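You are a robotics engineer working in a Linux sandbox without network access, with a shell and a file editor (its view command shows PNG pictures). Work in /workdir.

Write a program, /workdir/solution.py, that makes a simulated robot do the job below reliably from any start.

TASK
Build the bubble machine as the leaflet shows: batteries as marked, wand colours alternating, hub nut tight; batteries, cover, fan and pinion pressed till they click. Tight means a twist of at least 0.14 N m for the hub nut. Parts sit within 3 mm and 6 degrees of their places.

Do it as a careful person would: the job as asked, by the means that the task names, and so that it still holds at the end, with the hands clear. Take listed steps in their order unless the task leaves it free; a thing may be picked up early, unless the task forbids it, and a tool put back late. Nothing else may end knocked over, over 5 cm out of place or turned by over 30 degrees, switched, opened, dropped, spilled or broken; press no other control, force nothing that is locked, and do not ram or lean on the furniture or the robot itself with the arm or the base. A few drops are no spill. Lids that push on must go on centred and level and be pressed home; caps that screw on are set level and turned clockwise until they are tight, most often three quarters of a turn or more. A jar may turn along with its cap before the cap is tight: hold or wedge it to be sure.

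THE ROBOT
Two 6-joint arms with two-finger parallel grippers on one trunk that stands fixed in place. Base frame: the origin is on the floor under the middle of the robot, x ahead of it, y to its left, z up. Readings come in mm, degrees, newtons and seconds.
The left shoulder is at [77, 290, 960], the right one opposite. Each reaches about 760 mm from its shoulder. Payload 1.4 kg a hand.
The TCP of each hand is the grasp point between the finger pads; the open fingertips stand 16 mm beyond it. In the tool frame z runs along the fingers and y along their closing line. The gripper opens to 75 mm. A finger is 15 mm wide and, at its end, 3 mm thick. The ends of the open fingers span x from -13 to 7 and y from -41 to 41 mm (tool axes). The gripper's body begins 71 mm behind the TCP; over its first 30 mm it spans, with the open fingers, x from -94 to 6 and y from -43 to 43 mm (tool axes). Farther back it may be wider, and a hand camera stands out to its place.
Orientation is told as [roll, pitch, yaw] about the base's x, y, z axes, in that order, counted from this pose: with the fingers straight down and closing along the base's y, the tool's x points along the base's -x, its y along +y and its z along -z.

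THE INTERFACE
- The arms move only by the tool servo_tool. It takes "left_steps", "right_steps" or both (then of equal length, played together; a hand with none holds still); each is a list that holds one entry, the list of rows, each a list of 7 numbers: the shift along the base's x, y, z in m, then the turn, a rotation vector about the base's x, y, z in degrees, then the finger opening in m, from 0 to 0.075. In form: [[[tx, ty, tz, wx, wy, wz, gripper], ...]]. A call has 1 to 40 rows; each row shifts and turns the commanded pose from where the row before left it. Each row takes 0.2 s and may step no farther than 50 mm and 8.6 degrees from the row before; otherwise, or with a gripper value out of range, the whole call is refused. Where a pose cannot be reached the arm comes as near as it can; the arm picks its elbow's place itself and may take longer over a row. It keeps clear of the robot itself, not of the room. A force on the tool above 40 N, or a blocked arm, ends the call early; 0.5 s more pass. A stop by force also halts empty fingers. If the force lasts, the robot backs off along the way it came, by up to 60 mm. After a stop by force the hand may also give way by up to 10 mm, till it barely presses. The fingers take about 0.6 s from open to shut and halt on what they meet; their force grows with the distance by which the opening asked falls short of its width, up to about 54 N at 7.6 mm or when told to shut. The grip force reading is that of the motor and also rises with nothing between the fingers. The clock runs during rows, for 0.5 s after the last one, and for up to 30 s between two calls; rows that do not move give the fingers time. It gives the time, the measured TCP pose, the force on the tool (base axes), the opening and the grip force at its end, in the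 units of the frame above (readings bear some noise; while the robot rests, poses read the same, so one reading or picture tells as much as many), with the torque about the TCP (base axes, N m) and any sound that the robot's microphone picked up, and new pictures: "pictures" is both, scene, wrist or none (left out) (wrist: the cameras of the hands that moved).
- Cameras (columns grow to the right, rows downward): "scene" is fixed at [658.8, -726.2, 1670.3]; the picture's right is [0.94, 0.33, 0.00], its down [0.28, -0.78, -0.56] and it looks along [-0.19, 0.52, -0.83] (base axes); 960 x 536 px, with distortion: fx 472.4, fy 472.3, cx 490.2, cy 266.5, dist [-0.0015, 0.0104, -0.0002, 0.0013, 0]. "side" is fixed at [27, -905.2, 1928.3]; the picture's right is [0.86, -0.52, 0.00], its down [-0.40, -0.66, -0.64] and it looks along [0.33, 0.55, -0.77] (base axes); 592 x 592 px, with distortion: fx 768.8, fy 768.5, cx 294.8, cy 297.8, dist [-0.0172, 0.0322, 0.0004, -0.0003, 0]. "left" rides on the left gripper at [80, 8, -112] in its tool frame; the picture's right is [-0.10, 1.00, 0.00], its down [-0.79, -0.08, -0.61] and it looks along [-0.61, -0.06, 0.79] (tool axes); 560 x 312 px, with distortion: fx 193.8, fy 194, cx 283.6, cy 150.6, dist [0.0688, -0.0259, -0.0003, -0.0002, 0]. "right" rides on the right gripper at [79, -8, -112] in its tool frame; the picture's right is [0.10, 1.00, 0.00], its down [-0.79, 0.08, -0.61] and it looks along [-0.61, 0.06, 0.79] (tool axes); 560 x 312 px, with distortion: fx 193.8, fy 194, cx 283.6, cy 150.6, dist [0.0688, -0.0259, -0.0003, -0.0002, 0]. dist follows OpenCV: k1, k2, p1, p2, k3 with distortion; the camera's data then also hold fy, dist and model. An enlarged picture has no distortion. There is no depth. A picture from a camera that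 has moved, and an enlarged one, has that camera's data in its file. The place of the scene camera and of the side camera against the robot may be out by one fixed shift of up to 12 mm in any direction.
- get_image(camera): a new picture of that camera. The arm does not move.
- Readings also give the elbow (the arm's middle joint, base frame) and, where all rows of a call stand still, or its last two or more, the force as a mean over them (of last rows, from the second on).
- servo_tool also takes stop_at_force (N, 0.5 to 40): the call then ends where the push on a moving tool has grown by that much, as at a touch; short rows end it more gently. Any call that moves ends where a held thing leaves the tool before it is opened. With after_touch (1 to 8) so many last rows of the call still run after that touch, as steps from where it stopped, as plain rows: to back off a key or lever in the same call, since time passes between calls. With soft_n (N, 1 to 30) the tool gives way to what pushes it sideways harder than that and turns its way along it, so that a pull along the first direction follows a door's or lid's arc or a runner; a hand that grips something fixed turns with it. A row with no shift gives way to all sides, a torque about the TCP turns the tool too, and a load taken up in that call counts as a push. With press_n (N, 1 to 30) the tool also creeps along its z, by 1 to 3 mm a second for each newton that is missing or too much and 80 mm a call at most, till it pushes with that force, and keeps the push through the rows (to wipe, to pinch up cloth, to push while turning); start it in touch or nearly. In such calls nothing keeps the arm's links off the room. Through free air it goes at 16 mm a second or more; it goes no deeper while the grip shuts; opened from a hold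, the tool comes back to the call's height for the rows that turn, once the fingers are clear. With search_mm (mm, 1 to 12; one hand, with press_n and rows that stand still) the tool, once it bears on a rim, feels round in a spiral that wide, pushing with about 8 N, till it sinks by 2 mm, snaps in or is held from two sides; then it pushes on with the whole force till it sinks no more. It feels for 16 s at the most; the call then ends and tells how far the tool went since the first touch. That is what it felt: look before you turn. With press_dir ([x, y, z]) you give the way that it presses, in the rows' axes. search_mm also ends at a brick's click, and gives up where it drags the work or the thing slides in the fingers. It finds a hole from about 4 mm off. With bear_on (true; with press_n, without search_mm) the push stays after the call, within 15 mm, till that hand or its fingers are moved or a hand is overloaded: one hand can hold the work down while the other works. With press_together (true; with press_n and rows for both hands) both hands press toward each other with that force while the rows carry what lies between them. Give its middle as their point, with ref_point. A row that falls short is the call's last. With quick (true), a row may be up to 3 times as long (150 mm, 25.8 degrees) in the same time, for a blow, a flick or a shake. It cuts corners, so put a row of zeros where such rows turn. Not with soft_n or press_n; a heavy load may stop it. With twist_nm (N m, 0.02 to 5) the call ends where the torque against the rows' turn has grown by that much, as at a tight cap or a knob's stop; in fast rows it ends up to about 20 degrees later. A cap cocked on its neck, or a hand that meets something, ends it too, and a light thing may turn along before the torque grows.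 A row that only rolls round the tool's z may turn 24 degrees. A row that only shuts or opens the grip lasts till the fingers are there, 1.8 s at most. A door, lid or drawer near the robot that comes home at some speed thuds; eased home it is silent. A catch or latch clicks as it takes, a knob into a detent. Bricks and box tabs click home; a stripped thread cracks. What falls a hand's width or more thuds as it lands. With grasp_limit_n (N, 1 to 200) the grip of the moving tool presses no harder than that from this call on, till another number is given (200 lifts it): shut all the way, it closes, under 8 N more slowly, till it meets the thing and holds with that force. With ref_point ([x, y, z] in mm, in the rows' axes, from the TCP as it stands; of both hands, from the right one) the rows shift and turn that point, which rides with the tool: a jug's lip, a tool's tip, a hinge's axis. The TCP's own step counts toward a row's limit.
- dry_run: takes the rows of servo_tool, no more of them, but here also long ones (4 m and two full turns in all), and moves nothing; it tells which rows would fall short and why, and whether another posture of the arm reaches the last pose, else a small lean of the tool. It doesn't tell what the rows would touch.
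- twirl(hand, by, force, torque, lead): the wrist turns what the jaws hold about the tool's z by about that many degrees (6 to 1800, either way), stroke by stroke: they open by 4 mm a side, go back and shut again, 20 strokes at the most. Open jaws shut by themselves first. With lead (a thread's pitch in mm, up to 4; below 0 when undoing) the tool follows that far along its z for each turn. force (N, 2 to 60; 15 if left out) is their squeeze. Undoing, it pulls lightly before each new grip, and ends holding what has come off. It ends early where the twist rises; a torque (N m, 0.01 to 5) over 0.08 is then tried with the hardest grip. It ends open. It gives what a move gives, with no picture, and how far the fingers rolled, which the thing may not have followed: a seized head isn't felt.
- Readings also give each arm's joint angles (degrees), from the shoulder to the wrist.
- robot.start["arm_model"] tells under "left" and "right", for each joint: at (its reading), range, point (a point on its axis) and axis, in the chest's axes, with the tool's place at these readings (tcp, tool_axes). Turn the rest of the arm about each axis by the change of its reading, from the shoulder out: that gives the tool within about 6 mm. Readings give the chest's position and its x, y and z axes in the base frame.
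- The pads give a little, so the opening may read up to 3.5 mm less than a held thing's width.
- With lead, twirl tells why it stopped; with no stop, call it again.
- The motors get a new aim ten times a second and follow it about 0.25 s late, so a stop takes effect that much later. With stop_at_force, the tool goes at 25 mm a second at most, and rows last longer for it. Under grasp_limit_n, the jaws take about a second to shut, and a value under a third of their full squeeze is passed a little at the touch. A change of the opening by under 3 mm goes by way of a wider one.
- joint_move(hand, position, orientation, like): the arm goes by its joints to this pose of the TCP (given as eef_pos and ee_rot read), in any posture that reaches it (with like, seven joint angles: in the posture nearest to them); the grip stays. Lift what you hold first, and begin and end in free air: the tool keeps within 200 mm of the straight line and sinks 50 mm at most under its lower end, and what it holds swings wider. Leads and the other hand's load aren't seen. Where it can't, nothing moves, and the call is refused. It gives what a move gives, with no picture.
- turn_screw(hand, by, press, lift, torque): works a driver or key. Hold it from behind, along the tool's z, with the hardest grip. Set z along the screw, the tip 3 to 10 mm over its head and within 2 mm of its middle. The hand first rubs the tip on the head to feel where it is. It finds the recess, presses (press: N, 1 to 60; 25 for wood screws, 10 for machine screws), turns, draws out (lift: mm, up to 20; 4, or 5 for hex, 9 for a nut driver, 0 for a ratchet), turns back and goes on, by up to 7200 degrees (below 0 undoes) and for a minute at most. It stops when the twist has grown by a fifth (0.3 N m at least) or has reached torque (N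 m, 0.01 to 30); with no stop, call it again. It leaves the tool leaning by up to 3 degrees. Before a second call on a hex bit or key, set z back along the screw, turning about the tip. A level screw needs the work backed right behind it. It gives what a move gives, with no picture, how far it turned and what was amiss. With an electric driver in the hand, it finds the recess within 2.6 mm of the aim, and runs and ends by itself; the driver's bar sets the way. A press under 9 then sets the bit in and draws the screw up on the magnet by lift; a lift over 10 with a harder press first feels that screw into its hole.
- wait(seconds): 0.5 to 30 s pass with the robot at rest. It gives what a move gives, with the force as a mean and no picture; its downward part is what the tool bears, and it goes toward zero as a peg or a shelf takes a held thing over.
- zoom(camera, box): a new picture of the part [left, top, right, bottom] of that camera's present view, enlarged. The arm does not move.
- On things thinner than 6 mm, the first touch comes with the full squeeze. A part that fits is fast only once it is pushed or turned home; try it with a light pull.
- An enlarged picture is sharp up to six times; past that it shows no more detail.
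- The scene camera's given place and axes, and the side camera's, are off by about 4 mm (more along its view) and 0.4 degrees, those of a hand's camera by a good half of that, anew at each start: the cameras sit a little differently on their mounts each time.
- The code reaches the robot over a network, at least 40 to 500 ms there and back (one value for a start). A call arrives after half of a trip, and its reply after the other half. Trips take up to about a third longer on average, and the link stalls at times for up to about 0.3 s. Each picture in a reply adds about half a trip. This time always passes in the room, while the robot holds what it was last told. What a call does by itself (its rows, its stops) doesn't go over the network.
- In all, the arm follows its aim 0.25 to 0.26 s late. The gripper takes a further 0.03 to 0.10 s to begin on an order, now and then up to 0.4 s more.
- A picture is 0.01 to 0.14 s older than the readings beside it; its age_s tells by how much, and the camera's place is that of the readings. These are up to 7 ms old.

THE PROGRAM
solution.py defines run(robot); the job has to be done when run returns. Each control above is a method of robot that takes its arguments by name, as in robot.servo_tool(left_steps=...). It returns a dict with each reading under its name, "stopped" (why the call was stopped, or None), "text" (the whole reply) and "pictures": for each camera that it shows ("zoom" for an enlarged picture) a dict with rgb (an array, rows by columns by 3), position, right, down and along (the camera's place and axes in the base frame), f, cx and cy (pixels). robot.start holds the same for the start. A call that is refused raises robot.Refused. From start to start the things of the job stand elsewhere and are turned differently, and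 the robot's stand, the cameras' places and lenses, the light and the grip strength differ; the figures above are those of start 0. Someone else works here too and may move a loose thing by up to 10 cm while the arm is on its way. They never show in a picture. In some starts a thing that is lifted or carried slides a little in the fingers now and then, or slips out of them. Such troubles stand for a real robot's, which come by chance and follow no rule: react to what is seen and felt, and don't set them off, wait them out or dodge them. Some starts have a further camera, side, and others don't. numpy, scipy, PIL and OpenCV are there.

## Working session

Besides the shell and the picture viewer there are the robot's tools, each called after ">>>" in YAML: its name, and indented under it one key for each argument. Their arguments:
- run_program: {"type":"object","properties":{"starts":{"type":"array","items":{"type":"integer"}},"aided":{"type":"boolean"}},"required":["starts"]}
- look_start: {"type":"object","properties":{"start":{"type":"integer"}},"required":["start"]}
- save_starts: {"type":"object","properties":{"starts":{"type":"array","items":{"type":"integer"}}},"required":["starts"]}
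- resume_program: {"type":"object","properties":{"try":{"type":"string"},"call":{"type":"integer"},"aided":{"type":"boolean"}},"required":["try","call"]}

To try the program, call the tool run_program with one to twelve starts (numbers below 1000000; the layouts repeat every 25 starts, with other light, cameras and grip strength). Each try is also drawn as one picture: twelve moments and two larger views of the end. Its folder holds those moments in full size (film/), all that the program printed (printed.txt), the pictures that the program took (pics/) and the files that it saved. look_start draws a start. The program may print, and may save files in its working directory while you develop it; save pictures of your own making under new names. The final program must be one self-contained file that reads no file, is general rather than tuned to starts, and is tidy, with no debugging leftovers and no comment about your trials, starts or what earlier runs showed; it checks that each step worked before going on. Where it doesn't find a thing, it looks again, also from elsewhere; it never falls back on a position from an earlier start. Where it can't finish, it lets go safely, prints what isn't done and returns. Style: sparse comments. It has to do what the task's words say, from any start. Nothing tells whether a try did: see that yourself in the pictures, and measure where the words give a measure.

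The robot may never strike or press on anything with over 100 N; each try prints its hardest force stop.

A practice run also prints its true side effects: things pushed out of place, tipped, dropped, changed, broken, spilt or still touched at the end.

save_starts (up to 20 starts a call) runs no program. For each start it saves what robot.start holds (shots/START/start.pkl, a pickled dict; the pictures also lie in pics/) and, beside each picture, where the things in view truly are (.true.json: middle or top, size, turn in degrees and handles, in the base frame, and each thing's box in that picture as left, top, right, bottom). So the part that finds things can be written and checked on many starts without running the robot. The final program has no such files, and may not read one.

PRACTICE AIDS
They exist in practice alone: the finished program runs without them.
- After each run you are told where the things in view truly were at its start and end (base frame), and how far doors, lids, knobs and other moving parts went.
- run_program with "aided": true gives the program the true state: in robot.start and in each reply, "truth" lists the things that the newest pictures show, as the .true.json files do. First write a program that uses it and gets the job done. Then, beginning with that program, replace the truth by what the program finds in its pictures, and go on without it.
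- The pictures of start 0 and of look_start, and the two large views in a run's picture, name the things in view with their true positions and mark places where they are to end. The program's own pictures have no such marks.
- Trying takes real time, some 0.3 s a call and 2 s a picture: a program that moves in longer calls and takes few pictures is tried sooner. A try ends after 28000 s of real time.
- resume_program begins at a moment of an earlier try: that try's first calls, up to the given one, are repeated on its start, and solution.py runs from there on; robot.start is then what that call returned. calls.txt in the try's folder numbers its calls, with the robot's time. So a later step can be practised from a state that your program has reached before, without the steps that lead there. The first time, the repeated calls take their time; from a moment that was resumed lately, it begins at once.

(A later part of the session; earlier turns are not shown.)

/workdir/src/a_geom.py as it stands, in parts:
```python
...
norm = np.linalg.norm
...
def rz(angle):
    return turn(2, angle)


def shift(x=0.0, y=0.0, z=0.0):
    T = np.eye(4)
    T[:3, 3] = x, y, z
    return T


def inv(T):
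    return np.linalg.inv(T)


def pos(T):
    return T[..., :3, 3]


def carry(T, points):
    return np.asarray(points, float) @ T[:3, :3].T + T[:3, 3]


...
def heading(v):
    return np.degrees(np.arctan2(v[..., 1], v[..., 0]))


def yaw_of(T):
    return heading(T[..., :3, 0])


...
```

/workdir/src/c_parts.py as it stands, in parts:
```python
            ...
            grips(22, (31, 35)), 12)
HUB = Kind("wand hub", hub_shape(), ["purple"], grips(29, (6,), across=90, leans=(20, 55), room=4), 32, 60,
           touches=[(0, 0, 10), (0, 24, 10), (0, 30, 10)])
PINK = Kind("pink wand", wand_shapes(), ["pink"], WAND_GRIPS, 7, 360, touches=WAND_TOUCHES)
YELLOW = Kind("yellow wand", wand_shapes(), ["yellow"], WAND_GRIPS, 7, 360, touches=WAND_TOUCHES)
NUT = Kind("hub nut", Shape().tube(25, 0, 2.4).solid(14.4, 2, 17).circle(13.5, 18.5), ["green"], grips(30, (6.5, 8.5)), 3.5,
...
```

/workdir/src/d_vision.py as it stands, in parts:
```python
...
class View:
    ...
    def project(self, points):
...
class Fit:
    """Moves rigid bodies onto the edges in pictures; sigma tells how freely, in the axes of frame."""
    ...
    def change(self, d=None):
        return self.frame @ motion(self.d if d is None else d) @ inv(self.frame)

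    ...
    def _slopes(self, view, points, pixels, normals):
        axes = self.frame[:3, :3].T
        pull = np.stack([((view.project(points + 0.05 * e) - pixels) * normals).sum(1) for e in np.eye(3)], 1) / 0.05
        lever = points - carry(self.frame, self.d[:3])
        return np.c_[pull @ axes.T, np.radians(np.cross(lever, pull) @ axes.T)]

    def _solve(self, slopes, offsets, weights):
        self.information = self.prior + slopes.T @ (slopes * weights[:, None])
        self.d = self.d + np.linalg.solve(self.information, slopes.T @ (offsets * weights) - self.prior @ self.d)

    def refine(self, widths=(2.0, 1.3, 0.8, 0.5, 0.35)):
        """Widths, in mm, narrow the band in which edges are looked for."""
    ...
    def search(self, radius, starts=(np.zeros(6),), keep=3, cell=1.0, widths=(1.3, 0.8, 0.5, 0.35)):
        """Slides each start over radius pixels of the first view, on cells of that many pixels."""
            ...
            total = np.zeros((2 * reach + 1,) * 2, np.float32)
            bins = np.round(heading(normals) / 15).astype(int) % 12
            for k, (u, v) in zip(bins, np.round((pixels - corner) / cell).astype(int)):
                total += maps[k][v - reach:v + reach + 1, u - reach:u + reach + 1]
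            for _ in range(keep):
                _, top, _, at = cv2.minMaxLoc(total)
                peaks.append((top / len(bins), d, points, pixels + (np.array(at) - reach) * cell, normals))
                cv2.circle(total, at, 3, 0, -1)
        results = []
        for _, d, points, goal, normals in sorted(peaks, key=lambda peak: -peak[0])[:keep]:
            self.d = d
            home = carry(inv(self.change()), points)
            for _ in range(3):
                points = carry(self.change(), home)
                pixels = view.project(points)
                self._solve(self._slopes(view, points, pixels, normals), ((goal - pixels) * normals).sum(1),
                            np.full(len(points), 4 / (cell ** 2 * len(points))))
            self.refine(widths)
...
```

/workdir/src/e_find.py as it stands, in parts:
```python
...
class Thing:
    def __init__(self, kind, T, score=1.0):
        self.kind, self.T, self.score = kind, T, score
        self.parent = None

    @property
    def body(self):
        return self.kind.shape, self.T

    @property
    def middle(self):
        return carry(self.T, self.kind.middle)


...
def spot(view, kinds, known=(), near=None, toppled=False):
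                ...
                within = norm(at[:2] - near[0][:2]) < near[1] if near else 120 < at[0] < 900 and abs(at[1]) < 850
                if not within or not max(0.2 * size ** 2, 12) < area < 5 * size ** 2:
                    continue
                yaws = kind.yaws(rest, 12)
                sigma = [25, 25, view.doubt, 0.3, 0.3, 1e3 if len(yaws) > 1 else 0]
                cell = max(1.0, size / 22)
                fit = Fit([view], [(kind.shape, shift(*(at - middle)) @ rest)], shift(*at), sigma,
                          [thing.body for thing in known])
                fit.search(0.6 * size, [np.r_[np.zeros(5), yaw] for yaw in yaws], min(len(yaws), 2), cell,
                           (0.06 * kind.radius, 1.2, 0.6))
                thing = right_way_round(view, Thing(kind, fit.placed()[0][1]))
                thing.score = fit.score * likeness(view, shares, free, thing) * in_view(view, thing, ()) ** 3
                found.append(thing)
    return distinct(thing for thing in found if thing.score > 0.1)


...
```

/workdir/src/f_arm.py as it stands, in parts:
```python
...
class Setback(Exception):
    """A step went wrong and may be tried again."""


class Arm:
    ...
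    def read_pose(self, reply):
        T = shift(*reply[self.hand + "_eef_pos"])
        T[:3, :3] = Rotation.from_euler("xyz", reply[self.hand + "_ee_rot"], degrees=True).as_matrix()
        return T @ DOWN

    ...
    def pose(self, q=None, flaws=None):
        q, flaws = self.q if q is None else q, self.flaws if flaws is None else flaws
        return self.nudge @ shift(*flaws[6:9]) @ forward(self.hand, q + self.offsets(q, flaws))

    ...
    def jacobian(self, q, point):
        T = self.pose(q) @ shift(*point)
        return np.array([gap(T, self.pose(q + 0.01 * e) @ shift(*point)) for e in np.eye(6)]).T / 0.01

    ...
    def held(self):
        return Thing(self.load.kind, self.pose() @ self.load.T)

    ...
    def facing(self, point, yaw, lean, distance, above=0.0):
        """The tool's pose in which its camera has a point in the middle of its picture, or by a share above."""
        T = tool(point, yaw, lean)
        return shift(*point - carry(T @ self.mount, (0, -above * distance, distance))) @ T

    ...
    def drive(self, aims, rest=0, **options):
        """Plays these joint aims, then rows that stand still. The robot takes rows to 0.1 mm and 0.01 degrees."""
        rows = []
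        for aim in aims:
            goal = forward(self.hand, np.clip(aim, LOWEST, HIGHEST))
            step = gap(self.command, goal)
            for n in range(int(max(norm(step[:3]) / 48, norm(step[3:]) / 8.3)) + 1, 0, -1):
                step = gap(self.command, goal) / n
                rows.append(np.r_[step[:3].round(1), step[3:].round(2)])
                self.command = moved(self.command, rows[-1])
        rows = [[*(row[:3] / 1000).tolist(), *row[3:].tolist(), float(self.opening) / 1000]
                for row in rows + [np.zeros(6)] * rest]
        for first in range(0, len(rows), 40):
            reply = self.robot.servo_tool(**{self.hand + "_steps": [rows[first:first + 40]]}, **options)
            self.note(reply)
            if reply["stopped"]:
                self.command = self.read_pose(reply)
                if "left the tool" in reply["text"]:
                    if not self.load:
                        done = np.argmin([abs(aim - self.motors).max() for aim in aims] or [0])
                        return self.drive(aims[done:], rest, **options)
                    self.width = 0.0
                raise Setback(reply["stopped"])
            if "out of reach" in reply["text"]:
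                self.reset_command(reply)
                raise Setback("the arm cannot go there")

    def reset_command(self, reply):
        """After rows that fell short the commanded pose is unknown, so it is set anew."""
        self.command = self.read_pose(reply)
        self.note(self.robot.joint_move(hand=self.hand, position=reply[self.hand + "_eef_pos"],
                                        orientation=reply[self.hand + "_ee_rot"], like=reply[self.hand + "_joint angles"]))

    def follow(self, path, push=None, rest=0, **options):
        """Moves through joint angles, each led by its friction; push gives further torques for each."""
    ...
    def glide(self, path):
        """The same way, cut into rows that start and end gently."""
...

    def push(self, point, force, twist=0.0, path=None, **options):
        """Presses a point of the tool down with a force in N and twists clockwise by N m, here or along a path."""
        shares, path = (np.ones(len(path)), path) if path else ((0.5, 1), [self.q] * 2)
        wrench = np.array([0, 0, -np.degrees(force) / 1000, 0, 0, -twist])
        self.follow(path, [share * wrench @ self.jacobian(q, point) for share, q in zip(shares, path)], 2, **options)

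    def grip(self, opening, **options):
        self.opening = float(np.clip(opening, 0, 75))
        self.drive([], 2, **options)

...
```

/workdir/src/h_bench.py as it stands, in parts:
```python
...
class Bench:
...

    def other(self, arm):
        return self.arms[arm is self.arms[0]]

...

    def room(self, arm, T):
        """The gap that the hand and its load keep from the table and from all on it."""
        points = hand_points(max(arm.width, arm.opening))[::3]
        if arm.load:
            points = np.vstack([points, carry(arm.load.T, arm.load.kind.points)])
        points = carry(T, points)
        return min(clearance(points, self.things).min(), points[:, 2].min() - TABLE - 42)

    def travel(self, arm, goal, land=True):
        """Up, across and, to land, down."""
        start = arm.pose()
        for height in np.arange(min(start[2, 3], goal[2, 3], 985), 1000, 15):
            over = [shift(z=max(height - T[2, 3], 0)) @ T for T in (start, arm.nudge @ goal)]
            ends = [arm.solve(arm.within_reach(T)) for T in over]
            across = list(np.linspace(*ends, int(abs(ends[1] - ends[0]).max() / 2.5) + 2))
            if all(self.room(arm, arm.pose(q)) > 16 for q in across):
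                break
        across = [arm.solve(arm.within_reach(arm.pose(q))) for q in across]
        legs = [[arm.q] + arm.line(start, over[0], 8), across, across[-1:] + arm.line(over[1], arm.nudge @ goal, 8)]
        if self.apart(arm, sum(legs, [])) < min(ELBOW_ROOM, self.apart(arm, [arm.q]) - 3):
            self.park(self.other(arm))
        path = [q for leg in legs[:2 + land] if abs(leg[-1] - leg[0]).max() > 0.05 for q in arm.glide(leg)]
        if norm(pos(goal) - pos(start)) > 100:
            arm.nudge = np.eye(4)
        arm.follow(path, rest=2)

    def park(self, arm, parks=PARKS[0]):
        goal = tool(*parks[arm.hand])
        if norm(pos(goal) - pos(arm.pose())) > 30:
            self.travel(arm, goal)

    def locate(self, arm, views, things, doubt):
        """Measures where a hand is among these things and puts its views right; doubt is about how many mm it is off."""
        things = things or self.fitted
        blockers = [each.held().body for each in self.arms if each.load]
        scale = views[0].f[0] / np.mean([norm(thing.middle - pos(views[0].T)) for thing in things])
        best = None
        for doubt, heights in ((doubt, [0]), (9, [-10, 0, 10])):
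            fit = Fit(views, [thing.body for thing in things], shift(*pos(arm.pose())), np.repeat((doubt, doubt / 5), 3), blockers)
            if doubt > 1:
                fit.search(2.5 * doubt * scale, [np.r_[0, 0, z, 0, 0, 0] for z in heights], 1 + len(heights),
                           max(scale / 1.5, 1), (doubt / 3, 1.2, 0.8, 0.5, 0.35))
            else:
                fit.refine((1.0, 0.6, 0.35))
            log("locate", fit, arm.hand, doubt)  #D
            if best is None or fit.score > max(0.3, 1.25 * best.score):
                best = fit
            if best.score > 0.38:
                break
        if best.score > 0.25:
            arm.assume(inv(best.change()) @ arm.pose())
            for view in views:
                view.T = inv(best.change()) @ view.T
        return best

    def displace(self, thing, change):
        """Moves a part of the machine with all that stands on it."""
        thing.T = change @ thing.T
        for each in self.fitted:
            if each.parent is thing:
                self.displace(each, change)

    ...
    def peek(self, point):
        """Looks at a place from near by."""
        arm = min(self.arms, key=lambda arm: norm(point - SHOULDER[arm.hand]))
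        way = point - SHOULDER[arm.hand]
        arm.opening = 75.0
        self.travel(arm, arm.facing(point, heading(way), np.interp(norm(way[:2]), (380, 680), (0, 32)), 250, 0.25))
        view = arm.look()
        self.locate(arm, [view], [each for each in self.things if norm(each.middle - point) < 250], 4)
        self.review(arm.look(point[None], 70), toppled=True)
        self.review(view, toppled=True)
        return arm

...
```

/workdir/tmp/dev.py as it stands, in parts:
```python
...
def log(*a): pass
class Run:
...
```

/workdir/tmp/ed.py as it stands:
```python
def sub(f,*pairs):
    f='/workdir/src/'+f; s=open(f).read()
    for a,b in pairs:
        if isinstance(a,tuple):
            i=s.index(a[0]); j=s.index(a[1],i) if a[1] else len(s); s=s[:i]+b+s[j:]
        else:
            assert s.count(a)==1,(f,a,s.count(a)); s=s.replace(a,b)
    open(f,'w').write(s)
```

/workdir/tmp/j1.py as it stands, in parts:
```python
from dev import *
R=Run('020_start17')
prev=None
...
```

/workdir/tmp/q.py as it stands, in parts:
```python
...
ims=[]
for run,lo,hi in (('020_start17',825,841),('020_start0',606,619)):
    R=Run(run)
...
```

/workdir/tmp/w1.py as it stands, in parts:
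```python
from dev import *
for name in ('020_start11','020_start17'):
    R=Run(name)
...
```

```bash
cd /workdir && rm -rf tmp/src_bak3 && cp -r src tmp/src_bak3 && cat > tmp/e30.py <<'E'
from ed import sub
sub('f_arm.py',
('''    """A step went wrong and may be tried again."""
''','''    """A step went wrong and may be tried again; place tells where a lost part was last."""

    def __init__(self, why, place=None):
        super().__init__(why)
        self.place = place


class Impasse(Exception):
    """A step cannot be done."""
'''),
(('''            if reply["stopped"]:
''','''    def reset_command'''),'''            left = "left the tool" in reply["text"]
            if reply["stopped"]:
                self.command = self.read_pose(reply)
            elif "out of reach" in reply["text"]:
                self.reset_command(reply)
            if self.load and (left or self.width < 1.5):
                place, self.load = self.held().middle, None
                raise Setback("it slipped out of the fingers", place)
            if reply["stopped"] and left:
                done = np.argmin([abs(aim - self.motors).max() for aim in aims] or [0])
                return self.drive(aims[done:], rest, **options)
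            if reply["stopped"] or aims and "out of reach" in reply["text"]:
                raise Setback(reply["stopped"] or "the arm cannot go there")

'''),
(('''    def push(self''','''    def grip(self'''),'''    def push(self, point, force, path, **options):
        """Presses a point of the tool down along a path, with a force in N or with what the soft joints allow."""
        torques = [-np.degrees(force) / 1000 * self.jacobian(q, point)[2] for q in path]
        give = self.jacobian(path[-1], np.zeros(3)) @ (torques[-1] / self.STIFFNESS)
        excess = max(1, norm(give[:3]) / 85, norm(give[3:]) / 14)
        self.follow(path, np.array(torques) / excess, 2, **options)

    def relax(self):
        self.drive([self.q + self.trail.mean(0)], 2)

'''))
sub('d_vision.py',
(('''        results = []
        for _, d, points, goal''',''),'''        starts = []
        for _, self.d, points, goal, normals in sorted(peaks, key=lambda peak: -peak[0])[:keep]:
            home = carry(inv(self.change()), points)
            for _ in range(3):
                points = carry(self.change(), home)
                pixels = view.project(points)
                self._solve(self._slopes(view, points, pixels, normals), ((goal - pixels) * normals).sum(1),
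                            np.full(len(points), 4 / (cell ** 2 * len(points))))
            starts.append(self.d)
        return self.best_of(starts, widths)

    def best_of(self, starts, widths):
        results = []
        for self.d in starts:
            self.refine(widths)
            unlikely = 0.002 * self.d @ self.prior @ self.d
            results.append((self.score - unlikely, self.score, self.count, self.d, self.information))
        _, self.score, self.count, self.d, self.information = max(results, key=lambda result: result[0])
        return self


def spins(yaws):
    """Starts for a fit that differ by turns about its z."""
    return [np.r_[np.zeros(5), yaw] for yaw in yaws]
'''))
sub('e_find.py',('[np.r_[np.zeros(5), yaw] for yaw in yaws]','spins(yaws)'))
sub('h_bench.py',
('[np.r_[np.zeros(5), yaw] for yaw in yaws]','spins(yaws)'),
('''    def other(self, arm):''','''    @property
    def wheel(self):
        """The hub and its wands, which turn freely on the post."""
        return [each for each in self.fitted if each.kind in (HUB, PINK, YELLOW)]

    def other(self, arm):'''),
(('''    def travel(self''','''        start = arm.pose()'''),'''    def travel(self, arm, goal, land=True, opening=None):
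        """Up, across and, to land, down. The fingers take a new opening once they are up."""
        opening = arm.opening if opening is None else opening
'''),
('''self.room(arm, arm.pose(q)) > 16''','''self.room(arm, arm.pose(q), opening) > 16'''),
('''    def room(self, arm, T):''','''    def room(self, arm, T, opening=0.0):'''),
('''max(arm.width, arm.opening)''','''max(arm.width, opening)'''),
(('''        path = [q for leg in legs[:2 + land]''','''    def park('''),'''        up, across, down = (arm.glide(leg) if abs(leg[-1] - leg[0]).max() > 0.05 else [] for leg in legs)
        if up and opening != arm.opening:
            arm.follow(up)
            up = []
        if norm(pos(goal) - pos(start)) > 100:
            arm.nudge = np.eye(4)
        arm.opening = opening
        arm.follow(up + across + down * land, rest=2)

'''),
('''        blockers = [each.held().body for each in self.arms if each.load]
        scale = views''','''        blockers = [each.held().body for each in self.arms if each.load] + [each.body for each in self.wheel if each not in things]
        scale = views'''),
('''    def displace(self''','''    def locate_over_machine(self, arm, views, doubt):
        """Measures a hand's place by the machine, and how far its wheel has turned."""
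        wheel = self.wheel
        still = [each for each in self.fitted if each not in wheel]
        fit = self.locate(arm, views, still, doubt)
        if not wheel or fit.score < 0.25:
            return fit
        blockers = [each.held().body for each in self.arms if each.load] + [each.body for each in still]
        turned = Fit(views, [each.body for each in wheel], wheel[0].T, [0.7, 0.7, 0.3, 0, 0, 15], blockers)
        turned.best_of(spins(range(-24, 25, 6)), (2, 1, 0.5))
        log("wheel", turned)  #D
        if turned.score > 0.25:
            self.displace(wheel[0], turned.change(turned.d * (0, 0, 0, 0, 0, 1)))
        return max(fit, self.locate(arm, views, self.fitted, 1), key=lambda each: each.score)

    def displace(self'''),
('''        arm.opening = 75.0
        self.travel(arm, arm.facing(point, heading(way), np.interp(norm(way[:2]), (380, 680), (0, 32)), 250, 0.25))
''','''        self.travel(arm, arm.facing(point, heading(way), np.interp(norm(way[:2]), (380, 680), (0, 32)), 250, 0.25), opening=75.0)
'''))
E
cd tmp && python e30.py && cat > w2.py <<'E'
from dev import *
for name in ('020_start11','020_start17','020_start5','020_start0','020_start2'):
    R=Run(name); F=R.L['fits']
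    for i,r in enumerate(F):
        if r['tag']!='RESULT' or r['bodies'][0][0][0] not in('pink wand','yellow wand'): continue
        f=R.fit(i); names=[b[0][0] for b in r['blockers']]; B=f.blockers
        base=B[0][1]; hub=B[names.index('wand hub')][1]; hub=shift(*carry(base,(0,0,52)))@rz(yaw_of(hub))
        def snap(T):
            k=round(heading(carry(inv(hub),pos(T)))/60); return hub@rz(60*k)@shift(21,0,2.8)
        wheel=[(HUB.shape,hub)]+[(s,snap(T)) for (s,T),n in zip(B,names) if n in('pink wand','yellow wand')]
        still=[b for b,n in zip(B,names) if 'wand' not in n]
        seat=snap(f.bodies[0][1]); out=''
        for v in f.views:
            a=Fit([v],still,shift(*pos(seat)),np.repeat((3,.6),3),wheel).search(7*v.scale(pos(base)),keep=2,cell=max(v.scale(pos(base))/1.5,1))
            v.T=inv(a.change())@v.T
            w=Fit([v],wheel,hub,[.7,.7,.3,0,0,15],still).best_of(spins(range(-24,25,6)),(2,1,.5))
            C=w.change(w.d*(0,0,0,0,0,1)); wheel=[(s,C@T) for s,T in wheel]; seat=C@seat
            b=Fit([v],still+wheel,shift(*pos(seat)),np.repeat((1,.2),3)).refine((1,.6,.35)); v.T=inv(b.change())@v.T
            out+=f' [{a.score:.2f} w{w.score:.2f} {w.d[5]:.0f} all{b.score:.2f}]'
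        flat,free=(Fit(f.views,[(PINK.detail,seat)],seat,s,still+wheel).refine((1.5,1,.6,.35,.25)) for s in([1,1,0,0,0,3],[2,2,2,3,3,3]))
        print(name[-2:],r['n'],f'old {r["score"]:.2f} flat {flat.score:.2f} {flat.d[[0,1,5]].round(1)} free {free.score:.2f} {norm(free.d[:3]):.1f} {norm(free.d[3:]):.0f}',out)
E
python w2.py
```

```text
11 620 old 0.62 flat 0.59 [-0.8 -0.6 -0.1] free 0.62 0.9 0  [0.72 w0.61 -1 all0.59] [0.46 w0.50 -0 all0.39]
11 655 old 0.20 flat 0.55 [-0.1 -0.3  1.9] free 0.57 0.5 2  [0.56 w0.58 -5 all0.53] [0.45 w0.60 0 all0.46]
11 660 old 0.31 flat 0.54 [-0.  -0.2  1.9] free 0.56 0.4 2  [0.54 w0.58 -5 all0.53] [0.54 w0.59 -0 all0.51]
11 664 old 0.41 flat 0.56 [-0.  -0.2  1.8] free 0.59 0.4 3  [0.54 w0.61 -4 all0.53] [0.53 w0.58 -0 all0.50]
11 695 old 0.24 flat 0.49 [-0.3 -0.4  0.9] free 0.50 0.5 1  [0.57 w0.59 -2 all0.54] [0.54 w0.57 -1 all0.51]
11 699 old 0.48 flat 0.54 [-0.2 -0.3  0.4] free 0.56 0.5 1  [0.55 w0.59 -3 all0.54] [0.56 w0.59 -0 all0.52]
11 735 old 0.40 flat 0.57 [-0.  -0.1 -0.1] free 0.62 0.4 1  [0.75 w0.65 -3 all0.58] [0.47 w0.59 -0 all0.45]
11 739 old 0.61 flat 0.54 [0.5 0.4 0.4] free 0.59 0.5 1  [0.64 w0.64 -2 all0.61] [0.47 w0.61 -2 all0.47]
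11 770 old 0.51 flat 0.62 [-0.6  0.5  0.3] free 0.64 0.7 1  [0.58 w0.54 2 all0.51] [0.43 w0.59 -0 all0.48]
11 774 old 0.56 flat 0.53 [-0.4  0.7  1. ] free 0.60 0.8 1  [0.48 w0.57 3 all0.47] [0.41 w0.62 -1 all0.50]
11 810 old 0.26 flat 0.48 [-0.8  0.5  1.6] free 0.50 1.4 2  [0.57 w0.63 3 all0.52] [0.43 w0.52 -0 all0.40]
11 815 old 0.31 flat 0.53 [-0.9  0.9  0.8] free 0.62 1.1 1  [0.64 w0.66 4 all0.55] [0.45 w0.51 0 all0.42]
11 845 old 0.63 flat 0.64 [0.4 0.3 0.9] free 0.67 0.4 1  [0.52 w0.56 2 all0.46] [0.45 w0.57 0 all0.46]
11 849 old 0.59 flat 0.56 [ 0.5 -0.   1.5] free 0.61 0.5 1  [0.48 w0.59 3 all0.46] [0.46 w0.59 0 all0.48]
17 562 old 0.57 flat 0.52 [-0.6  0.4 -0.2] free 0.55 0.8 1  [0.40 w0.53 -0 all0.40] [0.47 w0.61 -1 all0.48]
17 615 old 0.52 flat 0.58 [-0.2 -0.6 -0.1] free 0.59 0.7 0  [0.58 w0.59 -1 all0.52] [0.40 w0.60 0 all0.44]
17 619 old 0.57 flat 0.58 [-0.  -0.6 -0.7] free 0.60 0.9 1  [0.52 w0.57 -1 all0.50] [0.40 w0.60 -0 all0.44]
17 653 old 0.56 flat 0.55 [-0.1 -0.3  0.7] free 0.55 0.3 1  [0.75 w0.62 0 all0.55] [0.41 w0.54 -1 all0.41]
17 740 old 0.60 flat 0.58 [ 1.1 -0.3 -1.3] free 0.60 0.6 2  [0.52 w0.59 4 all0.50]
17 796 old 0.56 flat 0.44 [ 0.3 -0.8  1.6] free 0.51 0.7 1  [0.52 w0.42 -2 all0.40] [0.46 w0.49 -1 all0.45]
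17 802 old 0.41 flat 0.58 [-0.2 -0.3  1.2] free 0.60 0.4 1  [0.58 w0.62 -2 all0.56] [0.42 w0.49 -0 all0.42]
17 833 old 0.19 flat 0.61 [-0.5  0.5 -1.4] free 0.61 1.7 2  [0.44 w0.55 6 all0.47]
17 837 old 0.65 flat 0.62 [-0.2  0.4 -1.1] free 0.65 0.7 2  [0.41 w0.55 6 all0.44]
17 841 old 0.24 flat 0.60 [-0.3  0.4 -1.6] free 0.62 0.8 2  [0.45 w0.59 6 all0.48]
t5 734 old 0.62 flat 0.59 [-0.5 -0.5  0.3] free 0.60 0.6 0  [0.67 w0.62 0 all0.57] [0.43 w0.47 -0 all0.39]
t5 769 old 0.60 flat 0.59 [ 0.2  0.4 -0.6] free 0.60 0.3 1  [0.61 w0.58 1 all0.54] [0.39 w0.53 -0 all0.39]
t5 805 old 0.57 flat 0.55 [-0.1  0.4  0.1] free 0.58 0.5 0  [0.68 w0.65 3 all0.56] [0.41 w0.51 -1 all0.38]
t5 836 old 0.47 flat 0.60 [-0.3 -0.1 -1. ] free 0.62 0.4 1  [0.50 w0.59 2 all0.50] [0.38 w0.54 -0 all0.41]
t5 871 old 0.63 flat 0.52 [-0.5 -0.1  0.9] free 0.64 0.9 1  [0.61 w0.55 -2 all0.52] [0.44 w0.53 0 all0.45]
t5 904 old 0.21 flat 0.68 [-0.1 -0.1  0.5] free 0.68 0.5 1  [0.46 w0.56 7 all0.48]
t5 908 old 0.47 flat 0.58 [-0.1 -0.   0.9] free 0.62 0.5 2  [0.43 w0.59 7 all0.45]
t5 912 old 0.23 flat 0.59 [-0.1  0.   0.5] free 0.60 0.7 1  [0.42 w0.59 7 all0.45]
t0 571 old 0.58 flat 0.52 [-0.6  0.2  0.1] free 0.55 0.6 1  [0.71 w0.60 2 all0.49] [0.43 w0.46 -1 all0.38]
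t0 611 old 0.19 flat 0.55 [ 0.2 -0.8  0.3] free 0.63 0.9 1  [0.37 w0.55 19 all0.43]
t0 615 old 0.11 flat 0.67 [ 0.2 -0.9 -0.3] free 0.66 1.5 0  [0.74 w0.58 19 all0.52]
t0 619 old 0.09 flat 0.54 [-0.4 -1.2 -1.2] free 0.62 1.4 1  [0.72 w0.58 20 all0.54]
t0 814 old 0.11 flat 0.11 [ 1.2 -0.3 -2.4] free 0.11 4.5 5  [0.44 w0.62 -12 all0.52]
t0 818 old 0.07 flat 0.11 [-2.6 -0.5  2.9] free 0.10 2.8 3  [0.73 w0.63 -13 all0.60]
t0 822 old 0.09 flat 0.09 [ 1.2 -0.2  5.8] free 0.12 1.2 8  [0.73 w0.62 -13 all0.58]
t0 990 old 0.50 flat 0.43 [-0.   0.3 -3.6] free 0.52 0.5 2  [0.38 w0.55 2 all0.47] [0.55 w0.56 -0 all0.51]
t2 647 old 0.36 flat 0.51 [-1.6  0.3  0.5] free 0.58 1.0 1  [0.70 w0.56 0 all0.55] [0.46 w0.47 -1 all0.38]
t2 700 old 0.53 flat 0.52 [ 0.2  0.  -2.4] free 0.53 0.5 2  [0.56 w0.54 3 all0.46] [0.37 w0.56 0 all0.39]
t2 736 old 0.61 flat 0.56 [ 0.5 -0.1  0.7] free 0.59 0.6 1  [0.72 w0.65 2 all0.59] [0.47 w0.62 -1 all0.46]
t2 791 old 0.47 flat 0.52 [ 0.3  0.6 -1.5] free 0.53 0.7 2  [0.48 w0.55 4 all0.45] [0.35 w0.57 -1 all0.46]
t2 823 old 0.60 flat 0.57 [-0.1  0.5  0.8] free 0.64 0.3 1  [0.52 w0.50 -1 all0.45] [0.51 w0.55 -1 all0.50]
t2 876 old 0.45 flat 0.43 [ 0.2 -0.1 -0. ] free 0.47 0.4 1  [0.45 w0.58 -1 all0.48] [0.51 w0.56 0 all0.46]
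```

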